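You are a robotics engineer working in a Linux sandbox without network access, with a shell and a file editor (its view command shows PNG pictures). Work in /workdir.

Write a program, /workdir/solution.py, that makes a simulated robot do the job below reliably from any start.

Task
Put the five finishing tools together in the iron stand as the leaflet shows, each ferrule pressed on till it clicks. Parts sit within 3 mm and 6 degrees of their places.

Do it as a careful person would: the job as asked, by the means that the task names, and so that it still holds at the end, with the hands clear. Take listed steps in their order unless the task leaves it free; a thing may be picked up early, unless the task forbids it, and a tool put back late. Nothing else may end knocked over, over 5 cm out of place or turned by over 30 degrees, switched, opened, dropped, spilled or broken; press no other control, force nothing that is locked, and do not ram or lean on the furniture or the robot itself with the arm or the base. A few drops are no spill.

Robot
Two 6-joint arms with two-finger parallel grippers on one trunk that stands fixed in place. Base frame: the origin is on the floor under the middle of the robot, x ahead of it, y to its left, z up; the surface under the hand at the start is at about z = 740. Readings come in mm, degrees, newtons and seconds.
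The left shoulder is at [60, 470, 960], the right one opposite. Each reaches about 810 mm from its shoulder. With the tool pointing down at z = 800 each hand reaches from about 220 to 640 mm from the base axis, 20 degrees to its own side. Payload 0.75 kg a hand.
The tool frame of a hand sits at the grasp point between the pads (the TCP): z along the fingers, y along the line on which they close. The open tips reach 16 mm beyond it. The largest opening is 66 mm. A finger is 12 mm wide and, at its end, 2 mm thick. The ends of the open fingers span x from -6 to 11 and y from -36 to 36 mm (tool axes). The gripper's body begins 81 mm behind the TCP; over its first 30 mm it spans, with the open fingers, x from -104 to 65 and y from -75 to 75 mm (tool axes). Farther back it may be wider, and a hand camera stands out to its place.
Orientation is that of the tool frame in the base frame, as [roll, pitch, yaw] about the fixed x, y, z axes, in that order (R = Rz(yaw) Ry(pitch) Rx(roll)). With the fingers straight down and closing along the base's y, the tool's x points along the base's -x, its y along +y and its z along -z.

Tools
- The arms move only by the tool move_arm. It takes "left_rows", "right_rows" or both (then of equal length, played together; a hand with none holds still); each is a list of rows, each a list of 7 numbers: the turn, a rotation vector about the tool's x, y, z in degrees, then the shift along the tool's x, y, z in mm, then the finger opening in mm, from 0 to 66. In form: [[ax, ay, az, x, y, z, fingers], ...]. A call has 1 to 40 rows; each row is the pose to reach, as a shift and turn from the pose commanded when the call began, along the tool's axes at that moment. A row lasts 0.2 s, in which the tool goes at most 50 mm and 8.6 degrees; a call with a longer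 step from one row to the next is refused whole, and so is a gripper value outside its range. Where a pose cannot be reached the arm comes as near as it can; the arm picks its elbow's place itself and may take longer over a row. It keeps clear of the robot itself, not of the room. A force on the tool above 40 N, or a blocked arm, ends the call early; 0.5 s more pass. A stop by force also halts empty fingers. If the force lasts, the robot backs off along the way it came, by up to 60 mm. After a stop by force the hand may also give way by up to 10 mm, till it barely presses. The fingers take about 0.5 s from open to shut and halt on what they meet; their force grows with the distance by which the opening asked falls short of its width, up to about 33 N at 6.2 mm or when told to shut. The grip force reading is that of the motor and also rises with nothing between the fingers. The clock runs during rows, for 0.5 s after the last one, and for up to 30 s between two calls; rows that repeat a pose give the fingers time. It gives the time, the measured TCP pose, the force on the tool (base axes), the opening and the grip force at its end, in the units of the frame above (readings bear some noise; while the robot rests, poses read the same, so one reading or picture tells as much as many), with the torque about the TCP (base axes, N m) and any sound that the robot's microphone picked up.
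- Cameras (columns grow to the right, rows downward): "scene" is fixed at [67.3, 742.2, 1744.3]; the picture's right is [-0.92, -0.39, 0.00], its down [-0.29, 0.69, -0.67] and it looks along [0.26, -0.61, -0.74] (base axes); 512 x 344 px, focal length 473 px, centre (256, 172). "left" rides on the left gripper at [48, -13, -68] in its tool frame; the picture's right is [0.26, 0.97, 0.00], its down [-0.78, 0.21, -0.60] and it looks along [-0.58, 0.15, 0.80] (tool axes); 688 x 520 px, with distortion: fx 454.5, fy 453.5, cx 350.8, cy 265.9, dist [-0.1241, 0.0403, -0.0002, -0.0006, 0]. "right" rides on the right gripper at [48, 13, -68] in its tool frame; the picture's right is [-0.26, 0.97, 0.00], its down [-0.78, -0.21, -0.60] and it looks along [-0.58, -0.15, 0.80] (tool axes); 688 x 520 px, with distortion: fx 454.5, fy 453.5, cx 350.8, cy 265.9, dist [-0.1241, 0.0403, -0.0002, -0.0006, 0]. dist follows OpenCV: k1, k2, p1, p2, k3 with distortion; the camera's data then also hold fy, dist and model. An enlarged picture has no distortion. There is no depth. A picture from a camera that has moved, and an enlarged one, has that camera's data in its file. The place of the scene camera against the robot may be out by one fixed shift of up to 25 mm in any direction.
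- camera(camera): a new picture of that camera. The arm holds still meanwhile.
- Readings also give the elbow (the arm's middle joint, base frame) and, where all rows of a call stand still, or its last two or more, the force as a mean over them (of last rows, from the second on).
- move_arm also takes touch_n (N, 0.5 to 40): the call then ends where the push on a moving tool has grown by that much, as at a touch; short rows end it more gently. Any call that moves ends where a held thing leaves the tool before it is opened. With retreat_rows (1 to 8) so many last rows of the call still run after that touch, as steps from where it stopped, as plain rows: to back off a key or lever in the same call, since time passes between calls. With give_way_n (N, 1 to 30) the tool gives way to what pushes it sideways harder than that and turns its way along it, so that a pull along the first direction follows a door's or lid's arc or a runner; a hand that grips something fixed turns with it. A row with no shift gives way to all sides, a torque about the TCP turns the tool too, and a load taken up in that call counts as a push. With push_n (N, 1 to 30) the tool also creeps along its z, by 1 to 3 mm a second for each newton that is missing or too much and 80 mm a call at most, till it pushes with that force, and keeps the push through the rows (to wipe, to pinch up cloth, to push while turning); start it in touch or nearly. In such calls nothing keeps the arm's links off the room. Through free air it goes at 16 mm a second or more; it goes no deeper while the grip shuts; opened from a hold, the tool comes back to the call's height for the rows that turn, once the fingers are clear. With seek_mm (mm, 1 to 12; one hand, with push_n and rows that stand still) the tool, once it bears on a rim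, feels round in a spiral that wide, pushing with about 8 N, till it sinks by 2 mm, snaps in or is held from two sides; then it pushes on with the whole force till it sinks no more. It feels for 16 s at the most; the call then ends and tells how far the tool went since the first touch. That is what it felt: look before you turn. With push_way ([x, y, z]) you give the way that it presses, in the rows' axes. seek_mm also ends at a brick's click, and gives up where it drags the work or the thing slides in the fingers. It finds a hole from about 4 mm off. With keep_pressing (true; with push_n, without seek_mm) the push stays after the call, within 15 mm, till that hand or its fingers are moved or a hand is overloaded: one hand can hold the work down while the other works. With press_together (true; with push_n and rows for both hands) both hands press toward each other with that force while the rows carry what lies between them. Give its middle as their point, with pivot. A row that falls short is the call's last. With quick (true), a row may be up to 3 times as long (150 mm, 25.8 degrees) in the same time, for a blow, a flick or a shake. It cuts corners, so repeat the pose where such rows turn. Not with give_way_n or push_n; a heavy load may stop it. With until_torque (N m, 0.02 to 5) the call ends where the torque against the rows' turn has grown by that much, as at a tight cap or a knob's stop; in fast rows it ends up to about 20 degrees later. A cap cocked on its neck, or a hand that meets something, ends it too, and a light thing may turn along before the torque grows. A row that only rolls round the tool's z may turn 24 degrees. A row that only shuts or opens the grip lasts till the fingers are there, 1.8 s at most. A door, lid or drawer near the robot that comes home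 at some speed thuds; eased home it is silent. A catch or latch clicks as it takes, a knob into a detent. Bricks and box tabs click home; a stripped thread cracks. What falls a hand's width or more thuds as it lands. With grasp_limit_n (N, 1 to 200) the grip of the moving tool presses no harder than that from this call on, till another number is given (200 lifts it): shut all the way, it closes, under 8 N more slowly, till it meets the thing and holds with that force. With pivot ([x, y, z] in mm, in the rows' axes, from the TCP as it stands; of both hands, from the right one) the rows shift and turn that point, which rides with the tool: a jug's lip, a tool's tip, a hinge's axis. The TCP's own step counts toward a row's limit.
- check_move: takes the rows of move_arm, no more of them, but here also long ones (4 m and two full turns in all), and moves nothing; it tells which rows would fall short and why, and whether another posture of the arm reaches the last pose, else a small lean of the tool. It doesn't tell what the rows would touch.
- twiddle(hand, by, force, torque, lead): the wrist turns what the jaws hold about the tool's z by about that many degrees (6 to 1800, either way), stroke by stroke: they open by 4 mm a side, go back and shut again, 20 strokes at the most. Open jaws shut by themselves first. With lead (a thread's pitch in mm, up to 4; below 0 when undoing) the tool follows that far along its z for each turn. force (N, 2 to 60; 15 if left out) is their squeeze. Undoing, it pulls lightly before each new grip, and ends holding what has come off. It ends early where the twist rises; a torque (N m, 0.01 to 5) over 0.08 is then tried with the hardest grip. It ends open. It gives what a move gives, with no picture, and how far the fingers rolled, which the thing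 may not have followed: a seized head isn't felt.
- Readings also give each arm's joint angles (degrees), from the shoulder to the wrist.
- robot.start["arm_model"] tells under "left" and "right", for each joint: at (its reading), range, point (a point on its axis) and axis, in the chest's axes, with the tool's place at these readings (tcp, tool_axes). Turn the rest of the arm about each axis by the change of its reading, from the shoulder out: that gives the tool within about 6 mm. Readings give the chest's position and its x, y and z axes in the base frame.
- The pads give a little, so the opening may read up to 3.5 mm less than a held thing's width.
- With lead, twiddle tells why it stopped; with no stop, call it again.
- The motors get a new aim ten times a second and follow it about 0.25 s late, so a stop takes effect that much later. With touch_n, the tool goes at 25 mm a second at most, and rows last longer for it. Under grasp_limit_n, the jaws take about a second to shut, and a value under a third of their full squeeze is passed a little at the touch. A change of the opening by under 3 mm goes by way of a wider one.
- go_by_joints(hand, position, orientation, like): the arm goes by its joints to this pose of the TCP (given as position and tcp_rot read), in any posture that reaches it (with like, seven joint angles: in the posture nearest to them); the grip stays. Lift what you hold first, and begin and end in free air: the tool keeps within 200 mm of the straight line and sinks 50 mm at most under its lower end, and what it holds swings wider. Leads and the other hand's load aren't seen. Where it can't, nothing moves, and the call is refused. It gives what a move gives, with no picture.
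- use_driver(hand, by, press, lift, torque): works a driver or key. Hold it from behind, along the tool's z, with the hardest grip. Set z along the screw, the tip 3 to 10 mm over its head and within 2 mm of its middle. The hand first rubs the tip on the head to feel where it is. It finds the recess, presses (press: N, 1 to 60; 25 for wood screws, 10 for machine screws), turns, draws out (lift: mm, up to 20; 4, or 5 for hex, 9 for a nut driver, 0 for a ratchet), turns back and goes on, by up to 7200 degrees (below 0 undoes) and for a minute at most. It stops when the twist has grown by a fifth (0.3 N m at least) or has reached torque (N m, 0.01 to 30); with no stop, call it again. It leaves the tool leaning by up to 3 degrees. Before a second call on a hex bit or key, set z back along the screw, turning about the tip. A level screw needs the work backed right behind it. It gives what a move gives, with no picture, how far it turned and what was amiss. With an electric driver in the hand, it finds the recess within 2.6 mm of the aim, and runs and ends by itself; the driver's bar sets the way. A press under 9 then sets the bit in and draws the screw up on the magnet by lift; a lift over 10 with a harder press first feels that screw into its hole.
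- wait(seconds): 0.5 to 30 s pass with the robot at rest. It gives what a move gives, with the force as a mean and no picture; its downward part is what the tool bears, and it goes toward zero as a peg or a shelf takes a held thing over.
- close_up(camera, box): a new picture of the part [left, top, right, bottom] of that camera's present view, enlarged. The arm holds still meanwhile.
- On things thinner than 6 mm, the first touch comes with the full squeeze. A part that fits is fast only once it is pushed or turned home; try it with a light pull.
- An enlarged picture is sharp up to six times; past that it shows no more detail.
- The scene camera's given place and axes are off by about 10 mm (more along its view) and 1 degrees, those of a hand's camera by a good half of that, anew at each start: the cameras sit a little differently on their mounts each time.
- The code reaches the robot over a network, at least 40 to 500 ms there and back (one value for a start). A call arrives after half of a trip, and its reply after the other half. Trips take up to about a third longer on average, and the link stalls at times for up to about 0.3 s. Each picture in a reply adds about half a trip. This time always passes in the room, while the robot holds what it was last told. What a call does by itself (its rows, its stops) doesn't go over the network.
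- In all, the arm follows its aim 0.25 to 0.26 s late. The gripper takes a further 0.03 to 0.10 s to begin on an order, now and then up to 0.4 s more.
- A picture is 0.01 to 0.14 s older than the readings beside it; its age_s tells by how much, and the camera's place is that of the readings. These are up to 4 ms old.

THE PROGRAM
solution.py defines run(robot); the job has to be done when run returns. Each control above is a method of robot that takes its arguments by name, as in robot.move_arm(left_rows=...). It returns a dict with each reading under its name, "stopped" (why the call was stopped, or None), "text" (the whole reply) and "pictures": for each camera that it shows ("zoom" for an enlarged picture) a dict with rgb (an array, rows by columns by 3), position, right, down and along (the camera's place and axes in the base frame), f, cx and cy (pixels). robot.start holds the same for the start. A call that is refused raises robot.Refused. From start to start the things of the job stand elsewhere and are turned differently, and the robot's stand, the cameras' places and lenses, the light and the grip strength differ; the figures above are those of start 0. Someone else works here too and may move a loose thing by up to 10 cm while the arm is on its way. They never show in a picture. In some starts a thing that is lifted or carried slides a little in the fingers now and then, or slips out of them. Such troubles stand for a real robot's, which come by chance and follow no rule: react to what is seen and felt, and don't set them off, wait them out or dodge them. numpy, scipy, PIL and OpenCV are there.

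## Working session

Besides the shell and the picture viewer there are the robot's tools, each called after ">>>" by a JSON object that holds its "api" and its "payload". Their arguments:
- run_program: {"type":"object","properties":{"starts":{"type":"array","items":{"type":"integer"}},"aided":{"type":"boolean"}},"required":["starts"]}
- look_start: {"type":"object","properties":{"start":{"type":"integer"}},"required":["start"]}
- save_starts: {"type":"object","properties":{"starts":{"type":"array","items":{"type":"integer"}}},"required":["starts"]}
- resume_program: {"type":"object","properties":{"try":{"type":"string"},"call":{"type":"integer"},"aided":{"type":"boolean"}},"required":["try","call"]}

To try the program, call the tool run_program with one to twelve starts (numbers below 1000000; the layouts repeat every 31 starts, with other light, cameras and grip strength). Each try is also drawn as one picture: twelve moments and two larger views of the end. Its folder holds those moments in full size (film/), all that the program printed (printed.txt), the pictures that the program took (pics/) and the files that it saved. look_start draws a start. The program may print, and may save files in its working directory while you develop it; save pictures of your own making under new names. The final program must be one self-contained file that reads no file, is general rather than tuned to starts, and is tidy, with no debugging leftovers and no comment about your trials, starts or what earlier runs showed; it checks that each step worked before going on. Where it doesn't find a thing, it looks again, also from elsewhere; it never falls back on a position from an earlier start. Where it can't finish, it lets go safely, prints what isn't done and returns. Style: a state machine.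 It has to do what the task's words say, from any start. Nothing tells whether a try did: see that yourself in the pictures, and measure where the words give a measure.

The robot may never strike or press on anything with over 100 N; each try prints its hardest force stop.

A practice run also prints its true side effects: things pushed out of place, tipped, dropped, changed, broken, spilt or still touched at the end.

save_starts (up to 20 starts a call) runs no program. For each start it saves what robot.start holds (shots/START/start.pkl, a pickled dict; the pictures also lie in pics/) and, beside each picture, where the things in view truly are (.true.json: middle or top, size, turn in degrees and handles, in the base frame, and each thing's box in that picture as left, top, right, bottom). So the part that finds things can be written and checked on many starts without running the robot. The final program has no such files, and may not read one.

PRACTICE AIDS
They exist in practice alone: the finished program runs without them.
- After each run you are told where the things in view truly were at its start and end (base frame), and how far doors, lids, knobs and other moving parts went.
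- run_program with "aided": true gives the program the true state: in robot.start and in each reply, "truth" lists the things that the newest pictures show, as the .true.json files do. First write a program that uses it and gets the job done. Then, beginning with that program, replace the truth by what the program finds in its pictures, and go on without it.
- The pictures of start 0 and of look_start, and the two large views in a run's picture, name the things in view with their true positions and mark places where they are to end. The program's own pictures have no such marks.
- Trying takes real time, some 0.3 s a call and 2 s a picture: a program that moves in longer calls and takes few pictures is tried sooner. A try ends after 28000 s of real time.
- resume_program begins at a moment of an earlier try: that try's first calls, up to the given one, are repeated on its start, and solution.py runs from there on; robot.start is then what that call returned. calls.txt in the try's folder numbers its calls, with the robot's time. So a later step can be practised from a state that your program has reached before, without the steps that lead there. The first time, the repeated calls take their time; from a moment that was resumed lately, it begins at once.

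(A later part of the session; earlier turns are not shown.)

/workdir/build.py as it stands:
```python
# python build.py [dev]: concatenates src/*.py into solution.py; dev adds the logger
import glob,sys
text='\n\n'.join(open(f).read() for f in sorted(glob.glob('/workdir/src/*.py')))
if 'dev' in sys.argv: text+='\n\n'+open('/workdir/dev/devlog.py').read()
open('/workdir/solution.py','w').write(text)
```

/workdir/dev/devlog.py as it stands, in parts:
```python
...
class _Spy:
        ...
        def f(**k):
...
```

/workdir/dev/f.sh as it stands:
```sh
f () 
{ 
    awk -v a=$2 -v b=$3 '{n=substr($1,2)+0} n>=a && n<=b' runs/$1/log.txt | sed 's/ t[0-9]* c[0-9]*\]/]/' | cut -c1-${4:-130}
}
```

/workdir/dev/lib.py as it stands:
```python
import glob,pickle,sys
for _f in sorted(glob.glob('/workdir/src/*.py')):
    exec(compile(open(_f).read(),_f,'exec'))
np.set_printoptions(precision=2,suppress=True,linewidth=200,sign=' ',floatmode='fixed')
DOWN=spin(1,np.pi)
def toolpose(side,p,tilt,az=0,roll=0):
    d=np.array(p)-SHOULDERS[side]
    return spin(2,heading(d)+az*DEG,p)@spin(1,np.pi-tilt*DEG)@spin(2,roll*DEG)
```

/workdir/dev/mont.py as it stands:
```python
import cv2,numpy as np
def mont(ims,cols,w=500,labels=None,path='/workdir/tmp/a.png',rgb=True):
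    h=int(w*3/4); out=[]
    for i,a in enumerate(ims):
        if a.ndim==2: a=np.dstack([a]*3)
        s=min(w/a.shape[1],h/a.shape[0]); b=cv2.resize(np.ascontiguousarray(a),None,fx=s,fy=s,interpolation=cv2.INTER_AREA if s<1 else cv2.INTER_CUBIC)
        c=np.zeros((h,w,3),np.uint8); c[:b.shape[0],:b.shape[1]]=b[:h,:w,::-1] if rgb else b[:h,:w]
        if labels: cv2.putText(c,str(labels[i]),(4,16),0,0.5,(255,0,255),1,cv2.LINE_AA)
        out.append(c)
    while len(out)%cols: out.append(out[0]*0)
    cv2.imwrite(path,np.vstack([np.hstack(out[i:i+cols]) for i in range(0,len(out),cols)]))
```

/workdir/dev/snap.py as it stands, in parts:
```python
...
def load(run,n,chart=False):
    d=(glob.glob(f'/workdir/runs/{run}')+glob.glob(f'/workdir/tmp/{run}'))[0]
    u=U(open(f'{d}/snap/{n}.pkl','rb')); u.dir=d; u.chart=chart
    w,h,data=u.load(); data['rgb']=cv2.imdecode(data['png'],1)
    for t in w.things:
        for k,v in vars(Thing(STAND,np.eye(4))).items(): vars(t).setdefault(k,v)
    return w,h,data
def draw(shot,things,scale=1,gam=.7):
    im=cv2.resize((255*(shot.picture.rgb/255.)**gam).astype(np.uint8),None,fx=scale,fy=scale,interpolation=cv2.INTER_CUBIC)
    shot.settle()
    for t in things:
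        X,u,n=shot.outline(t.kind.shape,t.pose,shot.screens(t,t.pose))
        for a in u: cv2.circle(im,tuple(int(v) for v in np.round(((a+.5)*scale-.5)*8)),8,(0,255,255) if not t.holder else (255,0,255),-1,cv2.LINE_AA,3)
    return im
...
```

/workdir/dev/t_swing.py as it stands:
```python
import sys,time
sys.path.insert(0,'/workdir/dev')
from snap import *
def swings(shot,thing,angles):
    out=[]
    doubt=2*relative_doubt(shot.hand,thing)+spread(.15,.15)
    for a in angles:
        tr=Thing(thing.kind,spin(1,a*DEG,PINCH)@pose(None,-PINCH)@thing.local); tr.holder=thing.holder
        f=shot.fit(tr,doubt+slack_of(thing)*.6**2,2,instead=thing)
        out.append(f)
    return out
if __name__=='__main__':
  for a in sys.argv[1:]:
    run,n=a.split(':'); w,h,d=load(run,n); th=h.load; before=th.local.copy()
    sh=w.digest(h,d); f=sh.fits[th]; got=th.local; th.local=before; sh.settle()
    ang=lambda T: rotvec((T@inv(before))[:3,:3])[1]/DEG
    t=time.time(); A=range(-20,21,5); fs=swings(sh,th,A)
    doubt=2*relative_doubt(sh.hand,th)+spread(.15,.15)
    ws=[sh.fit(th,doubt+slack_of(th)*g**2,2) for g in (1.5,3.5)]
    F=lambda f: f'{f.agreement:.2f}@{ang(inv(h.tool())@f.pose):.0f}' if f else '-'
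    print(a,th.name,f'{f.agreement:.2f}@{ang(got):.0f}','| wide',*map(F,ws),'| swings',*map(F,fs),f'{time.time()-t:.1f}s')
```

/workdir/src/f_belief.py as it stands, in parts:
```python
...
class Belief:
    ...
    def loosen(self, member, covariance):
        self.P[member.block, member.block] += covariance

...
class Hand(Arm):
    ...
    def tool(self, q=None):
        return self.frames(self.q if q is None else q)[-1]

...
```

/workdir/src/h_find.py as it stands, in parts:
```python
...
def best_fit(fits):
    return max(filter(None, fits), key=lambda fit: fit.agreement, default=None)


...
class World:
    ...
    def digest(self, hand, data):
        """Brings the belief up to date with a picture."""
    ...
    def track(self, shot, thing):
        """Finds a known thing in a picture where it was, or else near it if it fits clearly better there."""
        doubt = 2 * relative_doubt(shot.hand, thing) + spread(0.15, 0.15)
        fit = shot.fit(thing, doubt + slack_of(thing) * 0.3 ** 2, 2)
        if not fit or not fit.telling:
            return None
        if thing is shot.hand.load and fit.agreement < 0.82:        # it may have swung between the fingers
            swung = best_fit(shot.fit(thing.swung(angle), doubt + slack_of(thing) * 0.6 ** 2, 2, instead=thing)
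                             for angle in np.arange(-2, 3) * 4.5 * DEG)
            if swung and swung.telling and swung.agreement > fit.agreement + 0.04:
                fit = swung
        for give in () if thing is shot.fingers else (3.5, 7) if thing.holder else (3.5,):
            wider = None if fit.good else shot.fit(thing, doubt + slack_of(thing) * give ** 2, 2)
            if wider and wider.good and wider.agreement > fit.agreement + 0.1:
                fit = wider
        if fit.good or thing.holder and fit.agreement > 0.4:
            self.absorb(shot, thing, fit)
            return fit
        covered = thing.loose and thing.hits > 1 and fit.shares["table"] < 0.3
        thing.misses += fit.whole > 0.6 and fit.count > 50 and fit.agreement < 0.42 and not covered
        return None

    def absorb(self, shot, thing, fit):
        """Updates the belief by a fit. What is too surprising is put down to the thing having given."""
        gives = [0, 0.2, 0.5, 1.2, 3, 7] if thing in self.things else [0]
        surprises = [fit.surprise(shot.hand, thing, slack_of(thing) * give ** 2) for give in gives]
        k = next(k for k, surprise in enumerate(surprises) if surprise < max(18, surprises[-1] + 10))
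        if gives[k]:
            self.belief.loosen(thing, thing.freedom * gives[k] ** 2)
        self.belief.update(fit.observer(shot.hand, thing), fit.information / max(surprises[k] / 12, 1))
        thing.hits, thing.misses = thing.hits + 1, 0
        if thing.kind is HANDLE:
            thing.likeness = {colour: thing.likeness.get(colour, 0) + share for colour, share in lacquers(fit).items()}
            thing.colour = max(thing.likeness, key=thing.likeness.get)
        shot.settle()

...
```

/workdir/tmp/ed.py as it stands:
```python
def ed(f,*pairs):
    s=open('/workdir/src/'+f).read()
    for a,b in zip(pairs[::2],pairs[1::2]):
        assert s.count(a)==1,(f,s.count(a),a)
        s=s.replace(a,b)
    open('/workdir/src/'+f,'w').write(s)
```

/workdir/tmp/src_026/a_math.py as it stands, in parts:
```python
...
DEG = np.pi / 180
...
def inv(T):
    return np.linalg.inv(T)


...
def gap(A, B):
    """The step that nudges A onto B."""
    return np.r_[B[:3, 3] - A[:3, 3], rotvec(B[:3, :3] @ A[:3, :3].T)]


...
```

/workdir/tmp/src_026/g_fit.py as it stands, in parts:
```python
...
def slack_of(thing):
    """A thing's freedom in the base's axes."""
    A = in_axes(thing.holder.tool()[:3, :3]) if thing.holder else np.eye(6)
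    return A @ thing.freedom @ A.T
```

```bash
cd /workdir; cat dev/mocks.sh; python build.py dev; awk 'length>120' src/*.py; OMP_NUM_THREADS=1 python dev/t_swing.py 027_start29:97 027_start97:74 | cut -c1-60; timeout 560 dev/mocks.sh 3 9 2>&1 | tail -12 | cut -c1-200
```

```text
#!/bin/bash
# usage: mocks.sh L1 L2 ... (two at a time)
cd /workdir; export OMP_NUM_THREADS=1
printf "%s\n" "$@" | xargs -P2 -I{} sh -c 'timeout 900 python dev/mock.py {} > tmp/m{}.txt 2>&1'
for k in "$@"; do echo "== $k: $(grep -c touch tmp/m$k.txt) touches; $(grep -v touch tmp/m$k.txt | cut -c1-400)"; grep -h "MISHAP\|CRASH\|END \|Error\|RELAY\|SEARCH\|CAPPED" tmp/mock$k/log.txt | grep -v MEND | cut -c1-110 | head -14; done
027_start29:97 ferrule 0.88@6 | wide 0.87@6 0.58@-1 | swings
027_start97:74 blue handle 0.68@1 | wide 0.75@-0 0.45@-5 | s
[57 t57 c33] RELAY 
[85 t85 c42] RELAY 
[443 t443 c100] MISHAP grip the part is not to be seen
[451 t451 c102] MISHAP grip the part is not to be seen
[455 t455 c102] SEARCH ["the blue tool's ferrule", "the white tool's ferrule"]
[679 t679 c142] MISHAP grip the part is not to be seen
[742 t742 c156] SEARCH ["the blue tool's cross"]
[783 t783 c187] SEARCH ["the blue tool's cross"]
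[823 t823 c218] SEARCH ["the blue tool's cross"]
[906 t906 c255] SEARCH ["the blue tool's cross"]
[946 t946 c290] SEARCH ["the blue tool's cross"]
[988 t988 c326] END real 6 min, rss 300 MB
```

```bash
cd /workdir; cat tmp/m3.txt | cut -c1-300 | tail -8; echo; cat tmp/m9.txt | cut -c1-300 | tail -8; grep -n "cros" tmp/mock9/log.txt | grep -v " pic" | cut -c1-150; head -30 dev/mock.py | cut -c1-200
```

```text
  touch cross -3.4 call 744
  touch cross -6.1 call 744
  touch cross -6.4 call 744
  touch cross -4.9 call 744
  touch cross -3.0 call 744
  touch cross -8.2 call 794
  touch cross -5.6 call 794
3 calls 848 red[-100, 0, 10] star[-100, 0, 80] yellow[-50, 0, 10] ring[-50, 0, 80] green[0, 0, 10] bar[0, 0, 80] blue[50, 0, 10] cross[50, 0, 80] white[100, 0, 10] triangle[100, 0, 80] ferrule[100, 0, 87] ferrule[0, 0, 87] ferrule[-50, 0, 87] ferrule[-100, 0, 87] ferrule[50, 0, 87]

  touch star -2.6 call 590
  touch star -2.6 call 590
  touch star -3.1 call 591
Not done: the blue tool's cross
9 calls 988 red[-100, 0, 10] star[-100, 0, 80] yellow[-50, 0, 10] ring[-50, 0, 80] green[0, 0, 10] bar[0, 0, 80] blue[50, 0, 10] cross[50, 0, 80] white[100, 0, 10] triangle[100, 0, 80] ferrule[100, 0, 87] ferrule[0, 0, 87] ferrule[-50, 0, 87] ferrule[50, 0, 87] ferrule[-100, 0, 87]
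20:[7 t7 c7]   ident cross [577.8 -22.8 745.9] 1 | 4.2 4.4 4.5 4.5 4.6
27:[12 t12 c10]   ident cross [576.1 -23.2 747.4] 2 | 6.3 6.7 6.4 9.4 6.1
56:[41 t41 c30] PICK cross[576.0 -22.8 748.5] right cost 11.2 w13 lean 109 cant 0 FETCH
59:[44 t44 c32]   ident cross [575.9 -22.8 748.3] 3 | 10.4 10.7 7.9 15.0 8.4
65:[57 t57 c33]   ident cross [576.3 -22.4 782.7] 3 | 10.4 10.7 7.9 15.0 8.4
506:[675 t675 c140] PICK cross[ 349.8 -150.9  747.1] right cost 2.7 w13 lean 65f cant 0 slot
513:[683 t683 c145] PICK cross[ 349.8 -150.9  747.1] right cost 3.9 w13 lean 79 cant 0 slot
516:[686 t686 c146]   ident cross [ 349.9 -151.0  747.2] 4 | 14.0 14.6 9.1 20.2 11.4
522:[699 t699 c148]   ident cross [ 350.9 -150.1  781.8] 4 | 14.0 14.6 9.1 20.2 11.4
524:[699 t699 c148] FIT the blue tool's cross
554:[742 t742 c156]   forget cross [510.0 -19.9 845.7]
556:[742 t742 c156] SEARCH ["the blue tool's cross"]
579:[783 t783 c187] SEARCH ["the blue tool's cross"]
600:[823 t823 c218] SEARCH ["the blue tool's cross"]
651:[906 t906 c255] SEARCH ["the blue tool's cross"]
672:[946 t946 c290] SEARCH ["the blue tool's cross"]
# crude stand-in for the simulator: ideal arms with noise, flat shaded pictures, toy contacts. For finding logic faults only.
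import sys,os,pickle,runpy,numpy as np,cv2
G=runpy.run_path('/workdir/solution.py'); globals().update({k:v for k,v in G.items() if not k.startswith('_') and k!='run'})
L=pickle.load(open('/workdir/dev/layouts.pkl','rb'))
RGB=dict(red=(150,35,20),yellow=(170,125,10),green=(40,95,35),blue=(25,60,100),white=(175,160,135))
class Mock:
    class Refused(Exception): pass
    def __init__(s,k,drops=(),moves=(),slides=()):
        s.start=pickle.load(open(f'/workdir/shots/{k}/start.pkl','rb')); s.rng=np.random.default_rng(k); s.t=0; s.held=None; s.n=0; s.drops,s.moves,s.slides=set(drops),set(moves),set(slides); s.picks=
        s.arms={d:Arm(s,d) for d in SHOULDERS}; s.mount={d:inv(links(a.base,a.q)[-1])@Picture(s.start['pictures'][d]).given for d,a in s.arms.items()}; s.things=[]; s.heard=''
        for o in L[k%31]:
            n=o['name']; c=np.array(o['centre']); y=o['yaw']*DEG
            if 'stand' in n: s.things.append(Thing(STAND,pose(rz(y),[*c[:2],TABLE])))
            elif 'handle' in n: s.things.append(Thing(HANDLE,pose(None,[*c[:2],TABLE]),n.split()[0]))
            elif n=='ferrule': s.things.append(Thing(FERRULE,pose(None,[*c[:2],TABLE])))
            elif 'head' in n:
                kd=HEADS[n.split()[0]]; s.things.append(Thing(kd,spin(2,y-np.pi/2,(*c[:2],0))@kd.rests[0]))
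        while sum(t.kind is FERRULE for t in s.things)<5: s.things.append(Thing(FERRULE,pose(None,[260,300+30*len(s.things)%90,TABLE])))
        s.wall=max(615,max(t.middle[0] for t in s.things if -130<t.middle[1]<220)+35)
    def tool(s,d): return links(s.arms[d].base,s.arms[d].q)[-1]
    def reply(s,stopped=None):
        s.t+=1; r=dict(time=s.t,stopped=stopped,text=s.heard); s.heard=''
        for d,a in s.arms.items():
            T=s.tool(d); r.update({f'{d}_position':T[:3,3],f'{d}_tcp_rot':Rotation.from_matrix(T[:3,:3]).as_euler('xyz',degrees=True),f'{d}_grip_width':a.width,f'{d}_ft_force':np.zeros(3),f'{d}_joint 
        return r
    def mouths(s,t):
        if t.kind is HANDLE: return [s.things[0].pose@pose(None,(x,0,34)) for x in SOCKETS]
        return [u.pose@pose(None,(0,0,90)) for u in s.things if u.kind is HANDLE]
    def drive(s,d,aim,noise):
        a=s.arms[d]; c=joints_for(a.base,aim)
```

```bash
cd /workdir; sed -n 540,556p tmp/mock9/log.txt | cut -c1-200; grep -h -B1 "\] CHOOSE" runs/02[4567]*/log.txt | grep -c forget;  for d in runs/02[4567]_start*; do awk -v d=$d '/\] CHECK/{c=1;n=0} c&&/ pic/{n++} c&&/CHOOSE|MEND/{if(n>2)print d,$1,n; c=0}' $d/log.txt; done
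```

```text
[721 t721 c150]   press 5.0 went 9.0 [-0.3  0.1 -8.2 -1.1 -0.3 -1.3] F [0.0 0.0 0.0]
[722 t722 c150]   press 5.0 went 7.4 [-0.4  0.5 -0.8 -0.6 -0.4 -1.2] F [0.0 0.0 0.0]
[723 t723 c150]   press 3.3 went 0.8 [-0.3 -0.2  0.1 -0.8 -1.1 -1.5] F [0.0 0.0 0.0]
[724 t724 c150]   press 2.5 went 0.0 [-0.4  0.3  0.1 -1.0 -1.6 -1.1] F [0.0 0.0 0.0]
[725 t725 c150] RELEASE depth 19.9
[730 t730 c150] CHECK 
[731 t731 c151]  pic163 wide r whit^:0.98/0.0 bar^:0.95/0.1 ring^:0.92/0.1 ferr^:0.99/0.0 ferr^:0.99/0.0 ferr^:0.99/0.0
[732 t732 c151]  pic164 zoom r whit^:1.00/0.0 bar^:0.91/0.1 cros^:x1 ferr^:1.00/0.0 ferr^:0.99/0.0 ferr^:1.00/0.0
[735 t735 c152]  pic165 wide r stan:0.89/0.0 blue^:0.88/0.0 whit^:0.94/0.0 bar^:0.67/0.0 ring^:0.83/0.0 ferr^:0.75/0.0 ferr^:0.80/0.0 ferr^:0.83/0.0 ferr^:0.92/0.0 cros^:x2
[736 t736 c153]  pic166 zoom r stan:0.98/0.0 blue^:0.87/0.0 whit^:0.67/0.0 bar^:0.82/0.1 ferr^:0.88/0.0 ferr^:0.93/0.0 ferr^:0.94/0.0 ferr^:0.93/0.0 cros^:x3
[738 t738 c154]  pic167 wide r stan:0.92/0.0 yell^:0.95/0.0 gree^:0.80/0.0 blue^:0.85/0.0 whit^:0.90/0.0 bar^:0.79/0.0 star^:0.89/0.1 ring^:0.89/0.0 ferr^:0.79/0.0 ferr^:0.84/0.0 ferr^:0.78/0.0 ferr^:
[739 t739 c155]  pic168 zoom r stan:0.96/0.0 blue^:0.88/0.0 whit^:0.85/0.0 bar^:0.98/0.0 ferr^:0.94/0.0 ferr^:0.91/0.0 ferr^:0.91/0.0 cros^:x5
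[741 t741 c155]  pic169 wide r stan:0.91/0.0 yell^:0.88/0.0 gree^:0.83/0.0 blue^:0.85/0.0 whit^:0.95/0.0 bar^:0.81/0.0 star^:0.92/0.0 ring^:0.89/0.0 ferr^:0.82/0.0 ferr^:0.80/0.0 ferr^:0.78/0.0 ferr^:
[742 t742 c156]  pic170 zoom r stan:0.95/0.0 blue^:0.89/0.0 whit^:0.86/0.0 bar^:0.96/0.0 ferr^:0.94/0.0 ferr^:0.88/0.0 ferr^:0.93/0.0 cros^:x7
[742 t742 c156]   forget cross [510.0 -19.9 845.7]
[742 t742 c156] CHOOSE 
[742 t742 c156] SEARCH ["the blue tool's cross"]
1
runs/026_start22 [539 8
```

```bash
cd /workdir; . dev/f.sh; f 026_start22 495 580 170 | grep -v "steer\|lift"; sed -n 506,530p tmp/mock9/log.txt | cut -c1-150
```

```text
[497]  pic113 wide l yell^:0.69/0.1 ring:0.80/0.0
[503]   width 11.7
[505] WEIGH_UP 
[506]  pic114 zoom l ring*:x0
[506]   ident ring [568.7 108.6 781.9] 3 | 9.5 13.4 4.4 10.5 7.3
[506]   turn cost 1.8 lean 79 cant 0 pinch at [ 0.2  0.0 28.8]
[506] FIT the yellow tool's ring
[509]  pic115 wide l star^:0.75/2.4 ring*:x0 ferr^:0.90/0.0
[512]  pic116 zoom l yell^:0.94/0.0 star^:0.81/0.3 ring*:x0 ferr^:0.83/0.0 ferr^:0.67/0.6
[513]  pic117 wide l yell^:0.75/0.0 star^:0.70/0.1 ring*:x0 ferr^:0.84/0.0 ferr^:0.69/0.2
[516]   dip [-0.1  0.3 -3.5]
[516] SEAT depth 3.5
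[517]   press 5.0 went 5.2 [  0.5  -0.8 -11.2  -0.3  -0.4   0.1] F [-1.9  6.4  3.4]
[518]   press 5.0 went 4.4 [ 0.3  0.4 -6.9 -0.0 -0.5  0.4] F [-0.8  1.9  3.0]
[519]   press 5.0 went 3.5 [ 0.4 -0.1 -3.4  0.1 -0.4  0.3] F [-1.1  0.0  3.8]
[520]   press 5.0 went 3.8 [ 0.5 -0.5  0.5 -0.2 -0.3  0.4] F [-3.6  7.9  5.0]
[521]   press 2.5 went -0.3 [-0.2  0.7  0.2  0.2 -0.0  0.7] F [ 1.5 -2.2  3.0]
[522] RELEASE depth 20.1
[527] CHECK 
[528]  pic118 wide l yell^:0.76/0.2 red^:0.87/0.5 star^:0.80/0.6 ferr^:0.86/0.6 ferr^:0.77/0.3 ferr^:0.81/0.1
[529]  pic119 zoom l red^:0.92/0.0 star^:0.83/0.2 ferr^:0.84/0.1 ferr^:0.68/0.2 ferr^:0.83/0.1
[532]  pic120 wide l stan:0.67/0.0 yell^:0.71/0.0 red^:0.81/0.1 tria:0.62/0.0 bar:0.65/0.0 star^:0.64/1.2 ring^:x1 ferr^:0.85/0.3 ferr^:0.90/0.2 ferr^:0.72/0.1 ferr^:0.90
[533]  pic121 zoom l stan:0.86/0.5 blue^:0.78/0.3 gree^:0.66/0.3 yell^:0.65/0.1 star^:0.51/1.1 ferr^:0.89/0.1 ferr^:0.93/0.1 ferr^:0.92/0.1 ring^:x2
[535]  pic122 wide l stan:0.84/0.2 blue^:0.72/0.3 gree^:0.69/0.3 yell^:0.67/0.0 red^:0.73/0.1 star^:0.65/1.0 cros:0.69/0.1 ferr^:0.86/0.1 ferr^:0.92/0.1 ferr^:0.88/0.1 fe
[536]  pic123 zoom l stan:0.84/0.2 gree^:0.58/0.1 star^:0.70/0.1 ferr^:0.85/0.1 ferr^:0.85/0.0 ferr^:0.94/0.0 ring^:x4
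[538]  pic124 wide l stan:0.72/0.1 blue^:0.61/0.1 gree^:0.69/0.0 whit^:0.61/0.0 star^:0.71/0.0 ferr^:0.91/0.0 ferr^:0.93/0.0 ferr^:0.89/0.0 ferr^:0.92/0.0 ring^:x5
[538]   new ring [599.9  26.2 748.0] tilt 77
[539]  pic125 zoom l stan:0.86/0.1 gree^:0.51/0.1 star^:0.69/0.1 ferr^:0.91/0.0 ferr^:0.89/0.0 ferr^:0.96/0.0 ring:0.86/1.1 ring^:x6
[539]   forget ring [489.0  65.9 845.7]
[539] CHOOSE 
[539] SEARCH ["the yellow tool's ring"]
[541]  pic126 wide l stan:0.68/0.7 gree^:0.58/0.2 yell^:0.55/0.0 ring:0.84/0.3 ferr^:0.94/0.0 ferr^:0.99/0.0
[542]  pic127 zoom l ring:0.69/0.5
[542]   ident ring [594.3  30.7 747.9] 1 | 3.6 4.2 2.8 3.6 3.4
[542] CHOOSE 
[542] PICK bar[ 440.0 -250.4  746.6] right cost 3.7 w13 lean 64f cant 0 slot
[545]  pic128 wide r bar:0.75/0.1
[546]  pic129 zoom r bar:0.70/0.0
[546]   ident bar [ 440.0 -250.4  746.5] 3 | 5.3 2.8 12.7 1.7 5.9
[549]  pic130 wide r bar:0.70/0.0
[564]   width 11.2
[566] WEIGH_UP 
[567]  pic131 zoom r bar*:0.64/2.0
[567]   ident bar [ 440.3 -248.4  780.9] 4 | 3.8 -2.1 16.6 1.1 5.3
[567]   turn cost 3.1 lean 66f cant 1 pinch at [-0.2  0.0 28.1]
[567] FIT the green tool's bar
[570]  pic132 wide r gree^:0.83/0.1 bar*:0.62/1.5 star^:0.65/0.3 ferr^:0.88/0.0 ferr^:0.95/0.0
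[573]  pic133 zoom r gree^:0.89/0.2 bar*:0.59/0.4 ferr^:0.97/0.0
[575]   dip [-0.5 -1.7 -4.1]
[575] SEAT depth 4.1
[576]   press 5.0 went 4.6 [  0.8  -0.2 -11.3   0.4   0.4  -0.2] F [-2.8 -4.5  4.0]
[577]   press 5.0 went 3.7 [ 0.1 -0.7 -7.6  0.0  0.7 -0.1] F [-1.5 -2.5  3.6]
[578]   press 5.0 went 4.2 [ 0.1  0.3 -3.3 -0.2 -0.6 -0.1] F [-3.2 -4.6  0.0]
[579]   press 5.0 went 3.4 [-0.9  0.4  0.1 -0.3 -0.1 -0.0] F [-3.8 -7.3  6.0]
[580]   press 2.5 went -0.2 [-0.6 -0.1 -0.1 -0.2 -0.1 -0.2] F [-1.1 -1.3 -0.4]
[675 t675 c140] PICK cross[ 349.8 -150.9  747.1] right cost 2.7 w13 lean 65f cant 0 slot
[678 t678 c141]  pic152 wide r tria:0.79/0.0
[679 t679 c142]  pic153 zoom r 
[679 t679 c142] MISHAP grip the part is not to be seen
[679 t679 c142] RECOVER 
[683 t683 c143]  pic154 wide r tria:0.79/0.0 cros:x1
[683 t683 c143] CHOOSE 
[683 t683 c145] PICK cross[ 349.8 -150.9  747.1] right cost 3.9 w13 lean 79 cant 0 slot
[685 t685 c146]  pic155 wide r tria:0.83/0.0 cros:0.61/0.0
[686 t686 c146]  pic156 zoom r cros:0.61/0.1
[686 t686 c146]   ident cross [ 349.9 -151.0  747.2] 4 | 14.0 14.6 9.1 20.2 11.4
[690 t690 c147]  pic157 wide r tria:0.78/0.0 cros:0.68/0.0
[694 t694 c147]   steer 0.5 1 [ 0.2  0.4 -0.4 -0.4  0.1  0.4]
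[696 t696 c147]   width 11.5
[698 t698 c147] WEIGH_UP 
[699 t699 c148]  pic158 zoom r tria:0.74/0.0 cros*:0.72/0.6
[699 t699 c148]   ident cross [ 350.9 -150.1  781.8] 4 | 14.0 14.6 9.1 20.2 11.4
[699 t699 c148]   turn cost 1.3 lean 78 cant -0 pinch at [-0.7  0.0 29.2]
[699 t699 c148] FIT the blue tool's cross
[701 t701 c149]  pic159 wide r whit^:0.94/0.0 bar^:0.94/0.1 cros*:0.76/0.2 ferr^:0.73/0.1
[706 t706 c149]  pic160 zoom r blue^:0.88/0.0 bar^:0.90/0.1 cros*:0.74/0.1 ferr^:0.66/0.0 ferr^:0.83/0.0
[707 t707 c149]   steer 0.3 1 [ 0.1  0.2  0.1  0.4 -0.3 -0.4]
[708 t708 c149]   dip [-0.5 -1.0 -0.1]
[709 t709 c149]   press 3.5 went 0.0 [ 0.5  1.5  0.1  0.5 -1.4 -0.2] F [0.0 0.0 0.0]
[710 t710 c149]   lift [-0.8 -1.8  1.4]
```

```bash
cd /workdir; OMP_NUM_THREADS=1 python dev/snap.py 026_start22 113 114 115 116 118 120
```

```text
(no output)
```

View /workdir/tmp/a.png

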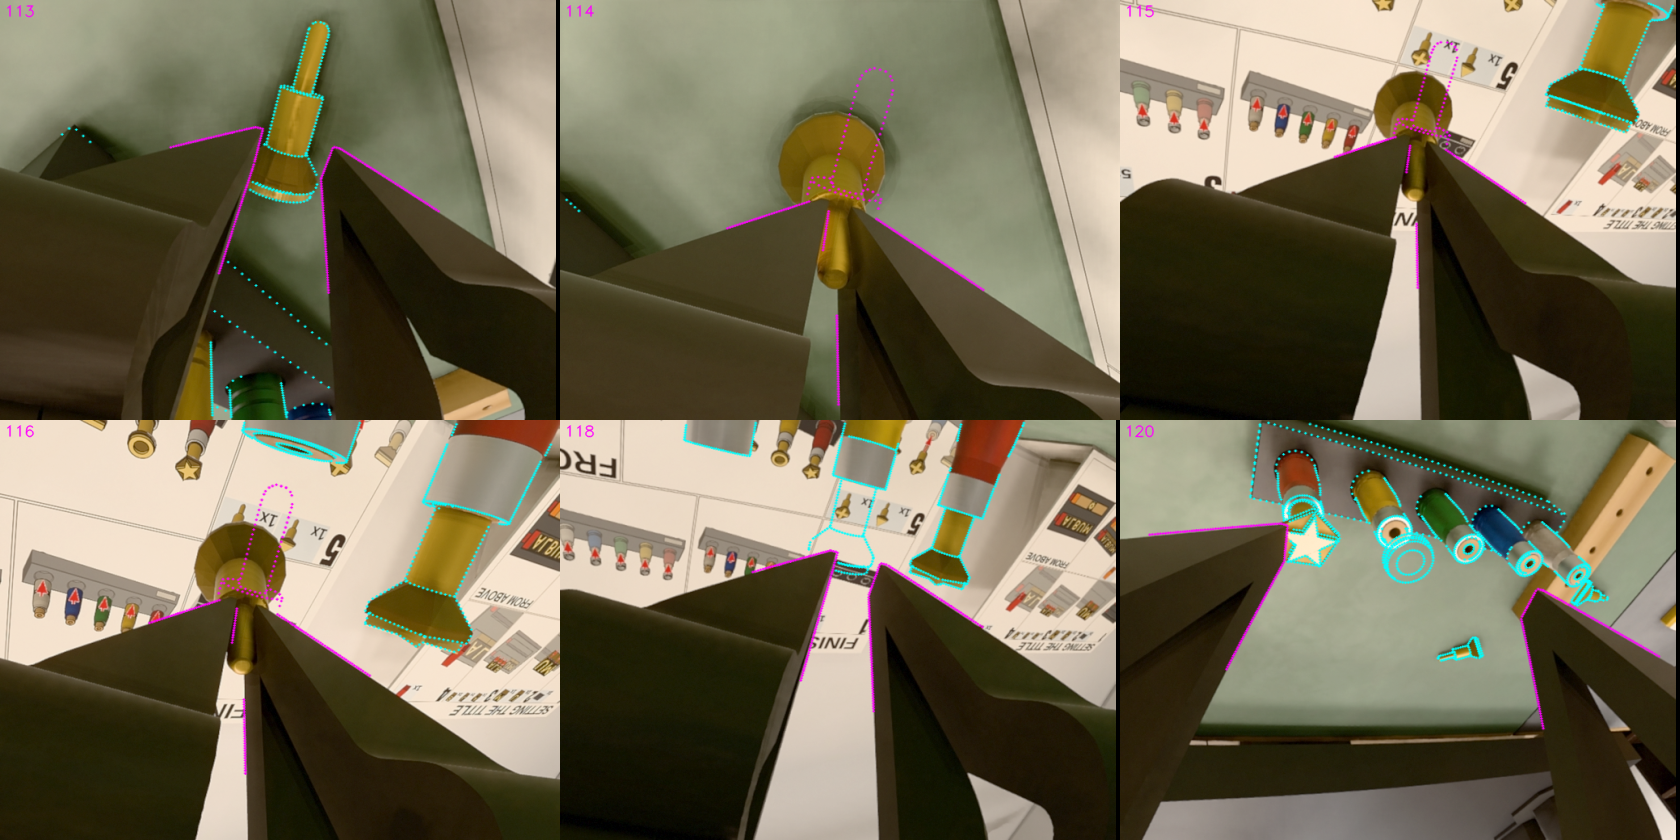

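```bash
cd /workdir; grep -n "\*:x" runs/02[4567]_start*/log.txt | sed 's/ t[0-9]* c[0-9]*\]/]/' | awk '{print $1,$2,$3}' | cut -c6-60 | head -40; echo; grep -o "[a-z]*\*:0\.[0-4][0-9]" runs/02[4567]_start*/log.txt | cut -c6- | sed 's/.log.txt//' | tr '\n' ' '
```

```text
024_start42/log.txt:390:[499] pic136 zoom
024_start42/log.txt:397:[501] pic137 wide
024_start49/log.txt:86:[88] pic33 wide
025_start73/log.txt:396:[522] pic120 zoom
026_start22/log.txt:382:[506] pic114 zoom
026_start22/log.txt:386:[509] pic115 wide
026_start22/log.txt:387:[512] pic116 zoom
026_start22/log.txt:388:[513] pic117 wide
026_start31/log.txt:166:[204] pic51 wide
026_start31/log.txt:169:[206] pic52 wide
026_start37/log.txt:526:[702] pic159 zoom
026_start94/log.txt:124:[149] pic57 zoom
026_start94/log.txt:130:[152] pic58 wide
027_start111/log.txt:67:[65] pic29 zoom
027_start111/log.txt:73:[68] pic30 wide
027_start26/log.txt:160:[205] pic51 wide

024_start35:ring*:0.47 024_start42:gree*:0.46 025_start3:blue*:0.49 025_start63:ferr*:0.44 025_start66:blue*:0.46 025_start66:star*:0.47 025_start73:gree*:0.45 025_start81:red*:0.46 025_start81:whit*:0.49 026_start15:whit*:0.48 026_start21:ferr*:0.43 026_start37:bar*:0.46 026_start40:whit*:0.48 026_start40:whit*:0.45 026_start40:whit*:0.42 026_start40:whit*:0.41 026_start94:red*:0.49 027_start100:yell*:0.45 027_start100:blue*:0.45 027_start24:whit*:0.49 027_start26:ferr*:0.48 027_start28:red*:0.44 
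```

```bash
cd /workdir; python - <<'E'
import sys; sys.path.insert(0,'tmp')
from ed import ed
ed('h_find.py','''        if not fit or not fit.telling:
            return None
        if thing is shot.hand.load and fit.agreement < 0.82:        # it may have swung between the fingers
            swung = best_fit(shot.fit(thing.swung(angle), doubt + slack_of(thing) * 0.6 ** 2, 2, instead=thing)
                             for angle in np.arange(-2, 3) * 4.5 * DEG)
            if swung and swung.telling and swung.agreement > fit.agreement + 0.04:
                fit = swung
''','''        if thing is shot.hand.load:
            fit = self.follow_swing(shot, thing, fit, doubt)
        if not fit or not fit.telling:
            return None
''','''    def absorb(self, shot, thing, fit):
''','''    def follow_swing(self, shot, part, fit, doubt):
        """Where a held part fits poorly, tries it swung between the fingers: by a little, and then by any angle."""
        for enough, most, give, gain in ((0.82, 2, 0.6, 0.04), (0.5, 16, 1.5, 0.14)):
            agreement = max(fit.agreement if fit and fit.telling else 0, 0.42)
            if agreement < enough:
                twins = map(part.swung, np.arange(-most, most + 1) * give * 7 * DEG)
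                fits = [shot.fit(twin, doubt + slack_of(part) * give ** 2, 2, instead=part) for twin in twins]
                best = best_fit(other for other in fits if other and other.telling)
                if best and best.agreement > agreement + gain:
                    fit, part.local = best, inv(part.holder.tool()) @ best.expected
                    self.belief.loosen(part, part.freedom * give ** 2)
        return fit

    def absorb(self, shot, thing, fit):
''','''        thing.misses += fit.whole > 0.6 and fit.count > 50 and fit.agreement < 0.42 and not covered
''','''        plain = fit.whole > (0.3 if thing.holder else 0.6) and fit.count > 50
        thing.misses += plain and fit.agreement < 0.42 and not covered
''')
E
cat > dev/t_held.py <<'E'
import sys,time,re
sys.path.insert(0,'/workdir/dev')
from snap import *
ims=[];names=[]
for a in sys.argv[1:]:
    run,n=a.split(':'); w,h,d=load(run,n); th=h.load; before=th.local.copy(); t=time.time()
    sh=w.digest(h,d); f=sh.fits.get(th); g=gap(before,th.local)
    print(a,th.name,f and f'{f.agreement:.2f} shown {f.shown:.2f}',th.misses,g/[1,1,1,DEG,DEG,DEG],f'{time.time()-t:.1f}s')
    ims.append(draw(sh,[th])); names.append(a)
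mont(ims,4,440,names)
E
OMP_NUM_THREADS=1 python dev/t_held.py 024_start42:136 024_start42:137 024_start49:33 025_start73:120 026_start22:114 026_start22:115 026_start22:116 026_start31:51 026_start31:52 026_start37:159 026_start94:57 026_start94:58 027_start111:29 027_start111:30 027_start26:51 026_start40:69
```

```text
024_start42:136 ring 0.76 shown 0.85 0 [ 0.22 -0.28 -0.72  0.06  0.01  0.28] 0.4s
024_start42:137 ring None 2 [ 0.00  0.00  0.00  0.00  0.00  0.00] 1.7s
024_start49:33 yellow handle 0.62 shown 0.91 0 [-0.55  1.63  0.28 -1.48  0.24  0.16] 0.6s
025_start73:120 ring 0.76 shown 0.82 0 [-1.25 -0.26 -1.17  0.05 -0.47  0.21] 0.3s
026_start22:114 ring 0.64 shown 0.59 0 [-29.30  -0.72 -22.10  -0.74 104.16  -0.85] 1.9s
026_start22:115 ring 0.81 shown 0.63 0 [-29.32  -0.59 -18.95  -0.83 103.38  -0.78] 1.4s
026_start22:116 ring 0.79 shown 0.64 0 [-29.16  -0.50 -19.21  -0.72 103.36  -0.67] 2.3s
026_start31:51 white handle None 1 [ 0.00  0.00  0.00  0.00  0.00  0.00] 3.3s
026_start31:52 white handle 0.61 shown 0.93 0 [ 2.63  1.11 -1.22 -0.85  1.20  0.31] 0.6s
026_start37:159 triangle None 1 [-0.00 -0.01  0.01 -0.01  0.00 -0.01] 1.8s
026_start94:57 bar None 1 [ 0.00  0.00  0.00  0.00  0.00  0.00] 1.6s
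026_start94:58 bar None 2 [ 0.00  0.00  0.00  0.00  0.00  0.00] 2.0s
027_start111:29 triangle None 0 [ 0.00  0.00  0.00  0.00  0.00  0.00] 1.6s
027_start111:30 triangle None 0 [ 0.00  0.00  0.00  0.00  0.00  0.00] 1.6s
027_start26:51 blue handle 0.78 shown 0.95 0 [-0.27  0.71 -0.41 -0.81 -1.01  0.20] 0.5s
026_start40:69 white handle 0.54 shown 0.93 0 [-8.30  1.16 -6.85 -0.61 -8.34 -0.61] 0.6s
```

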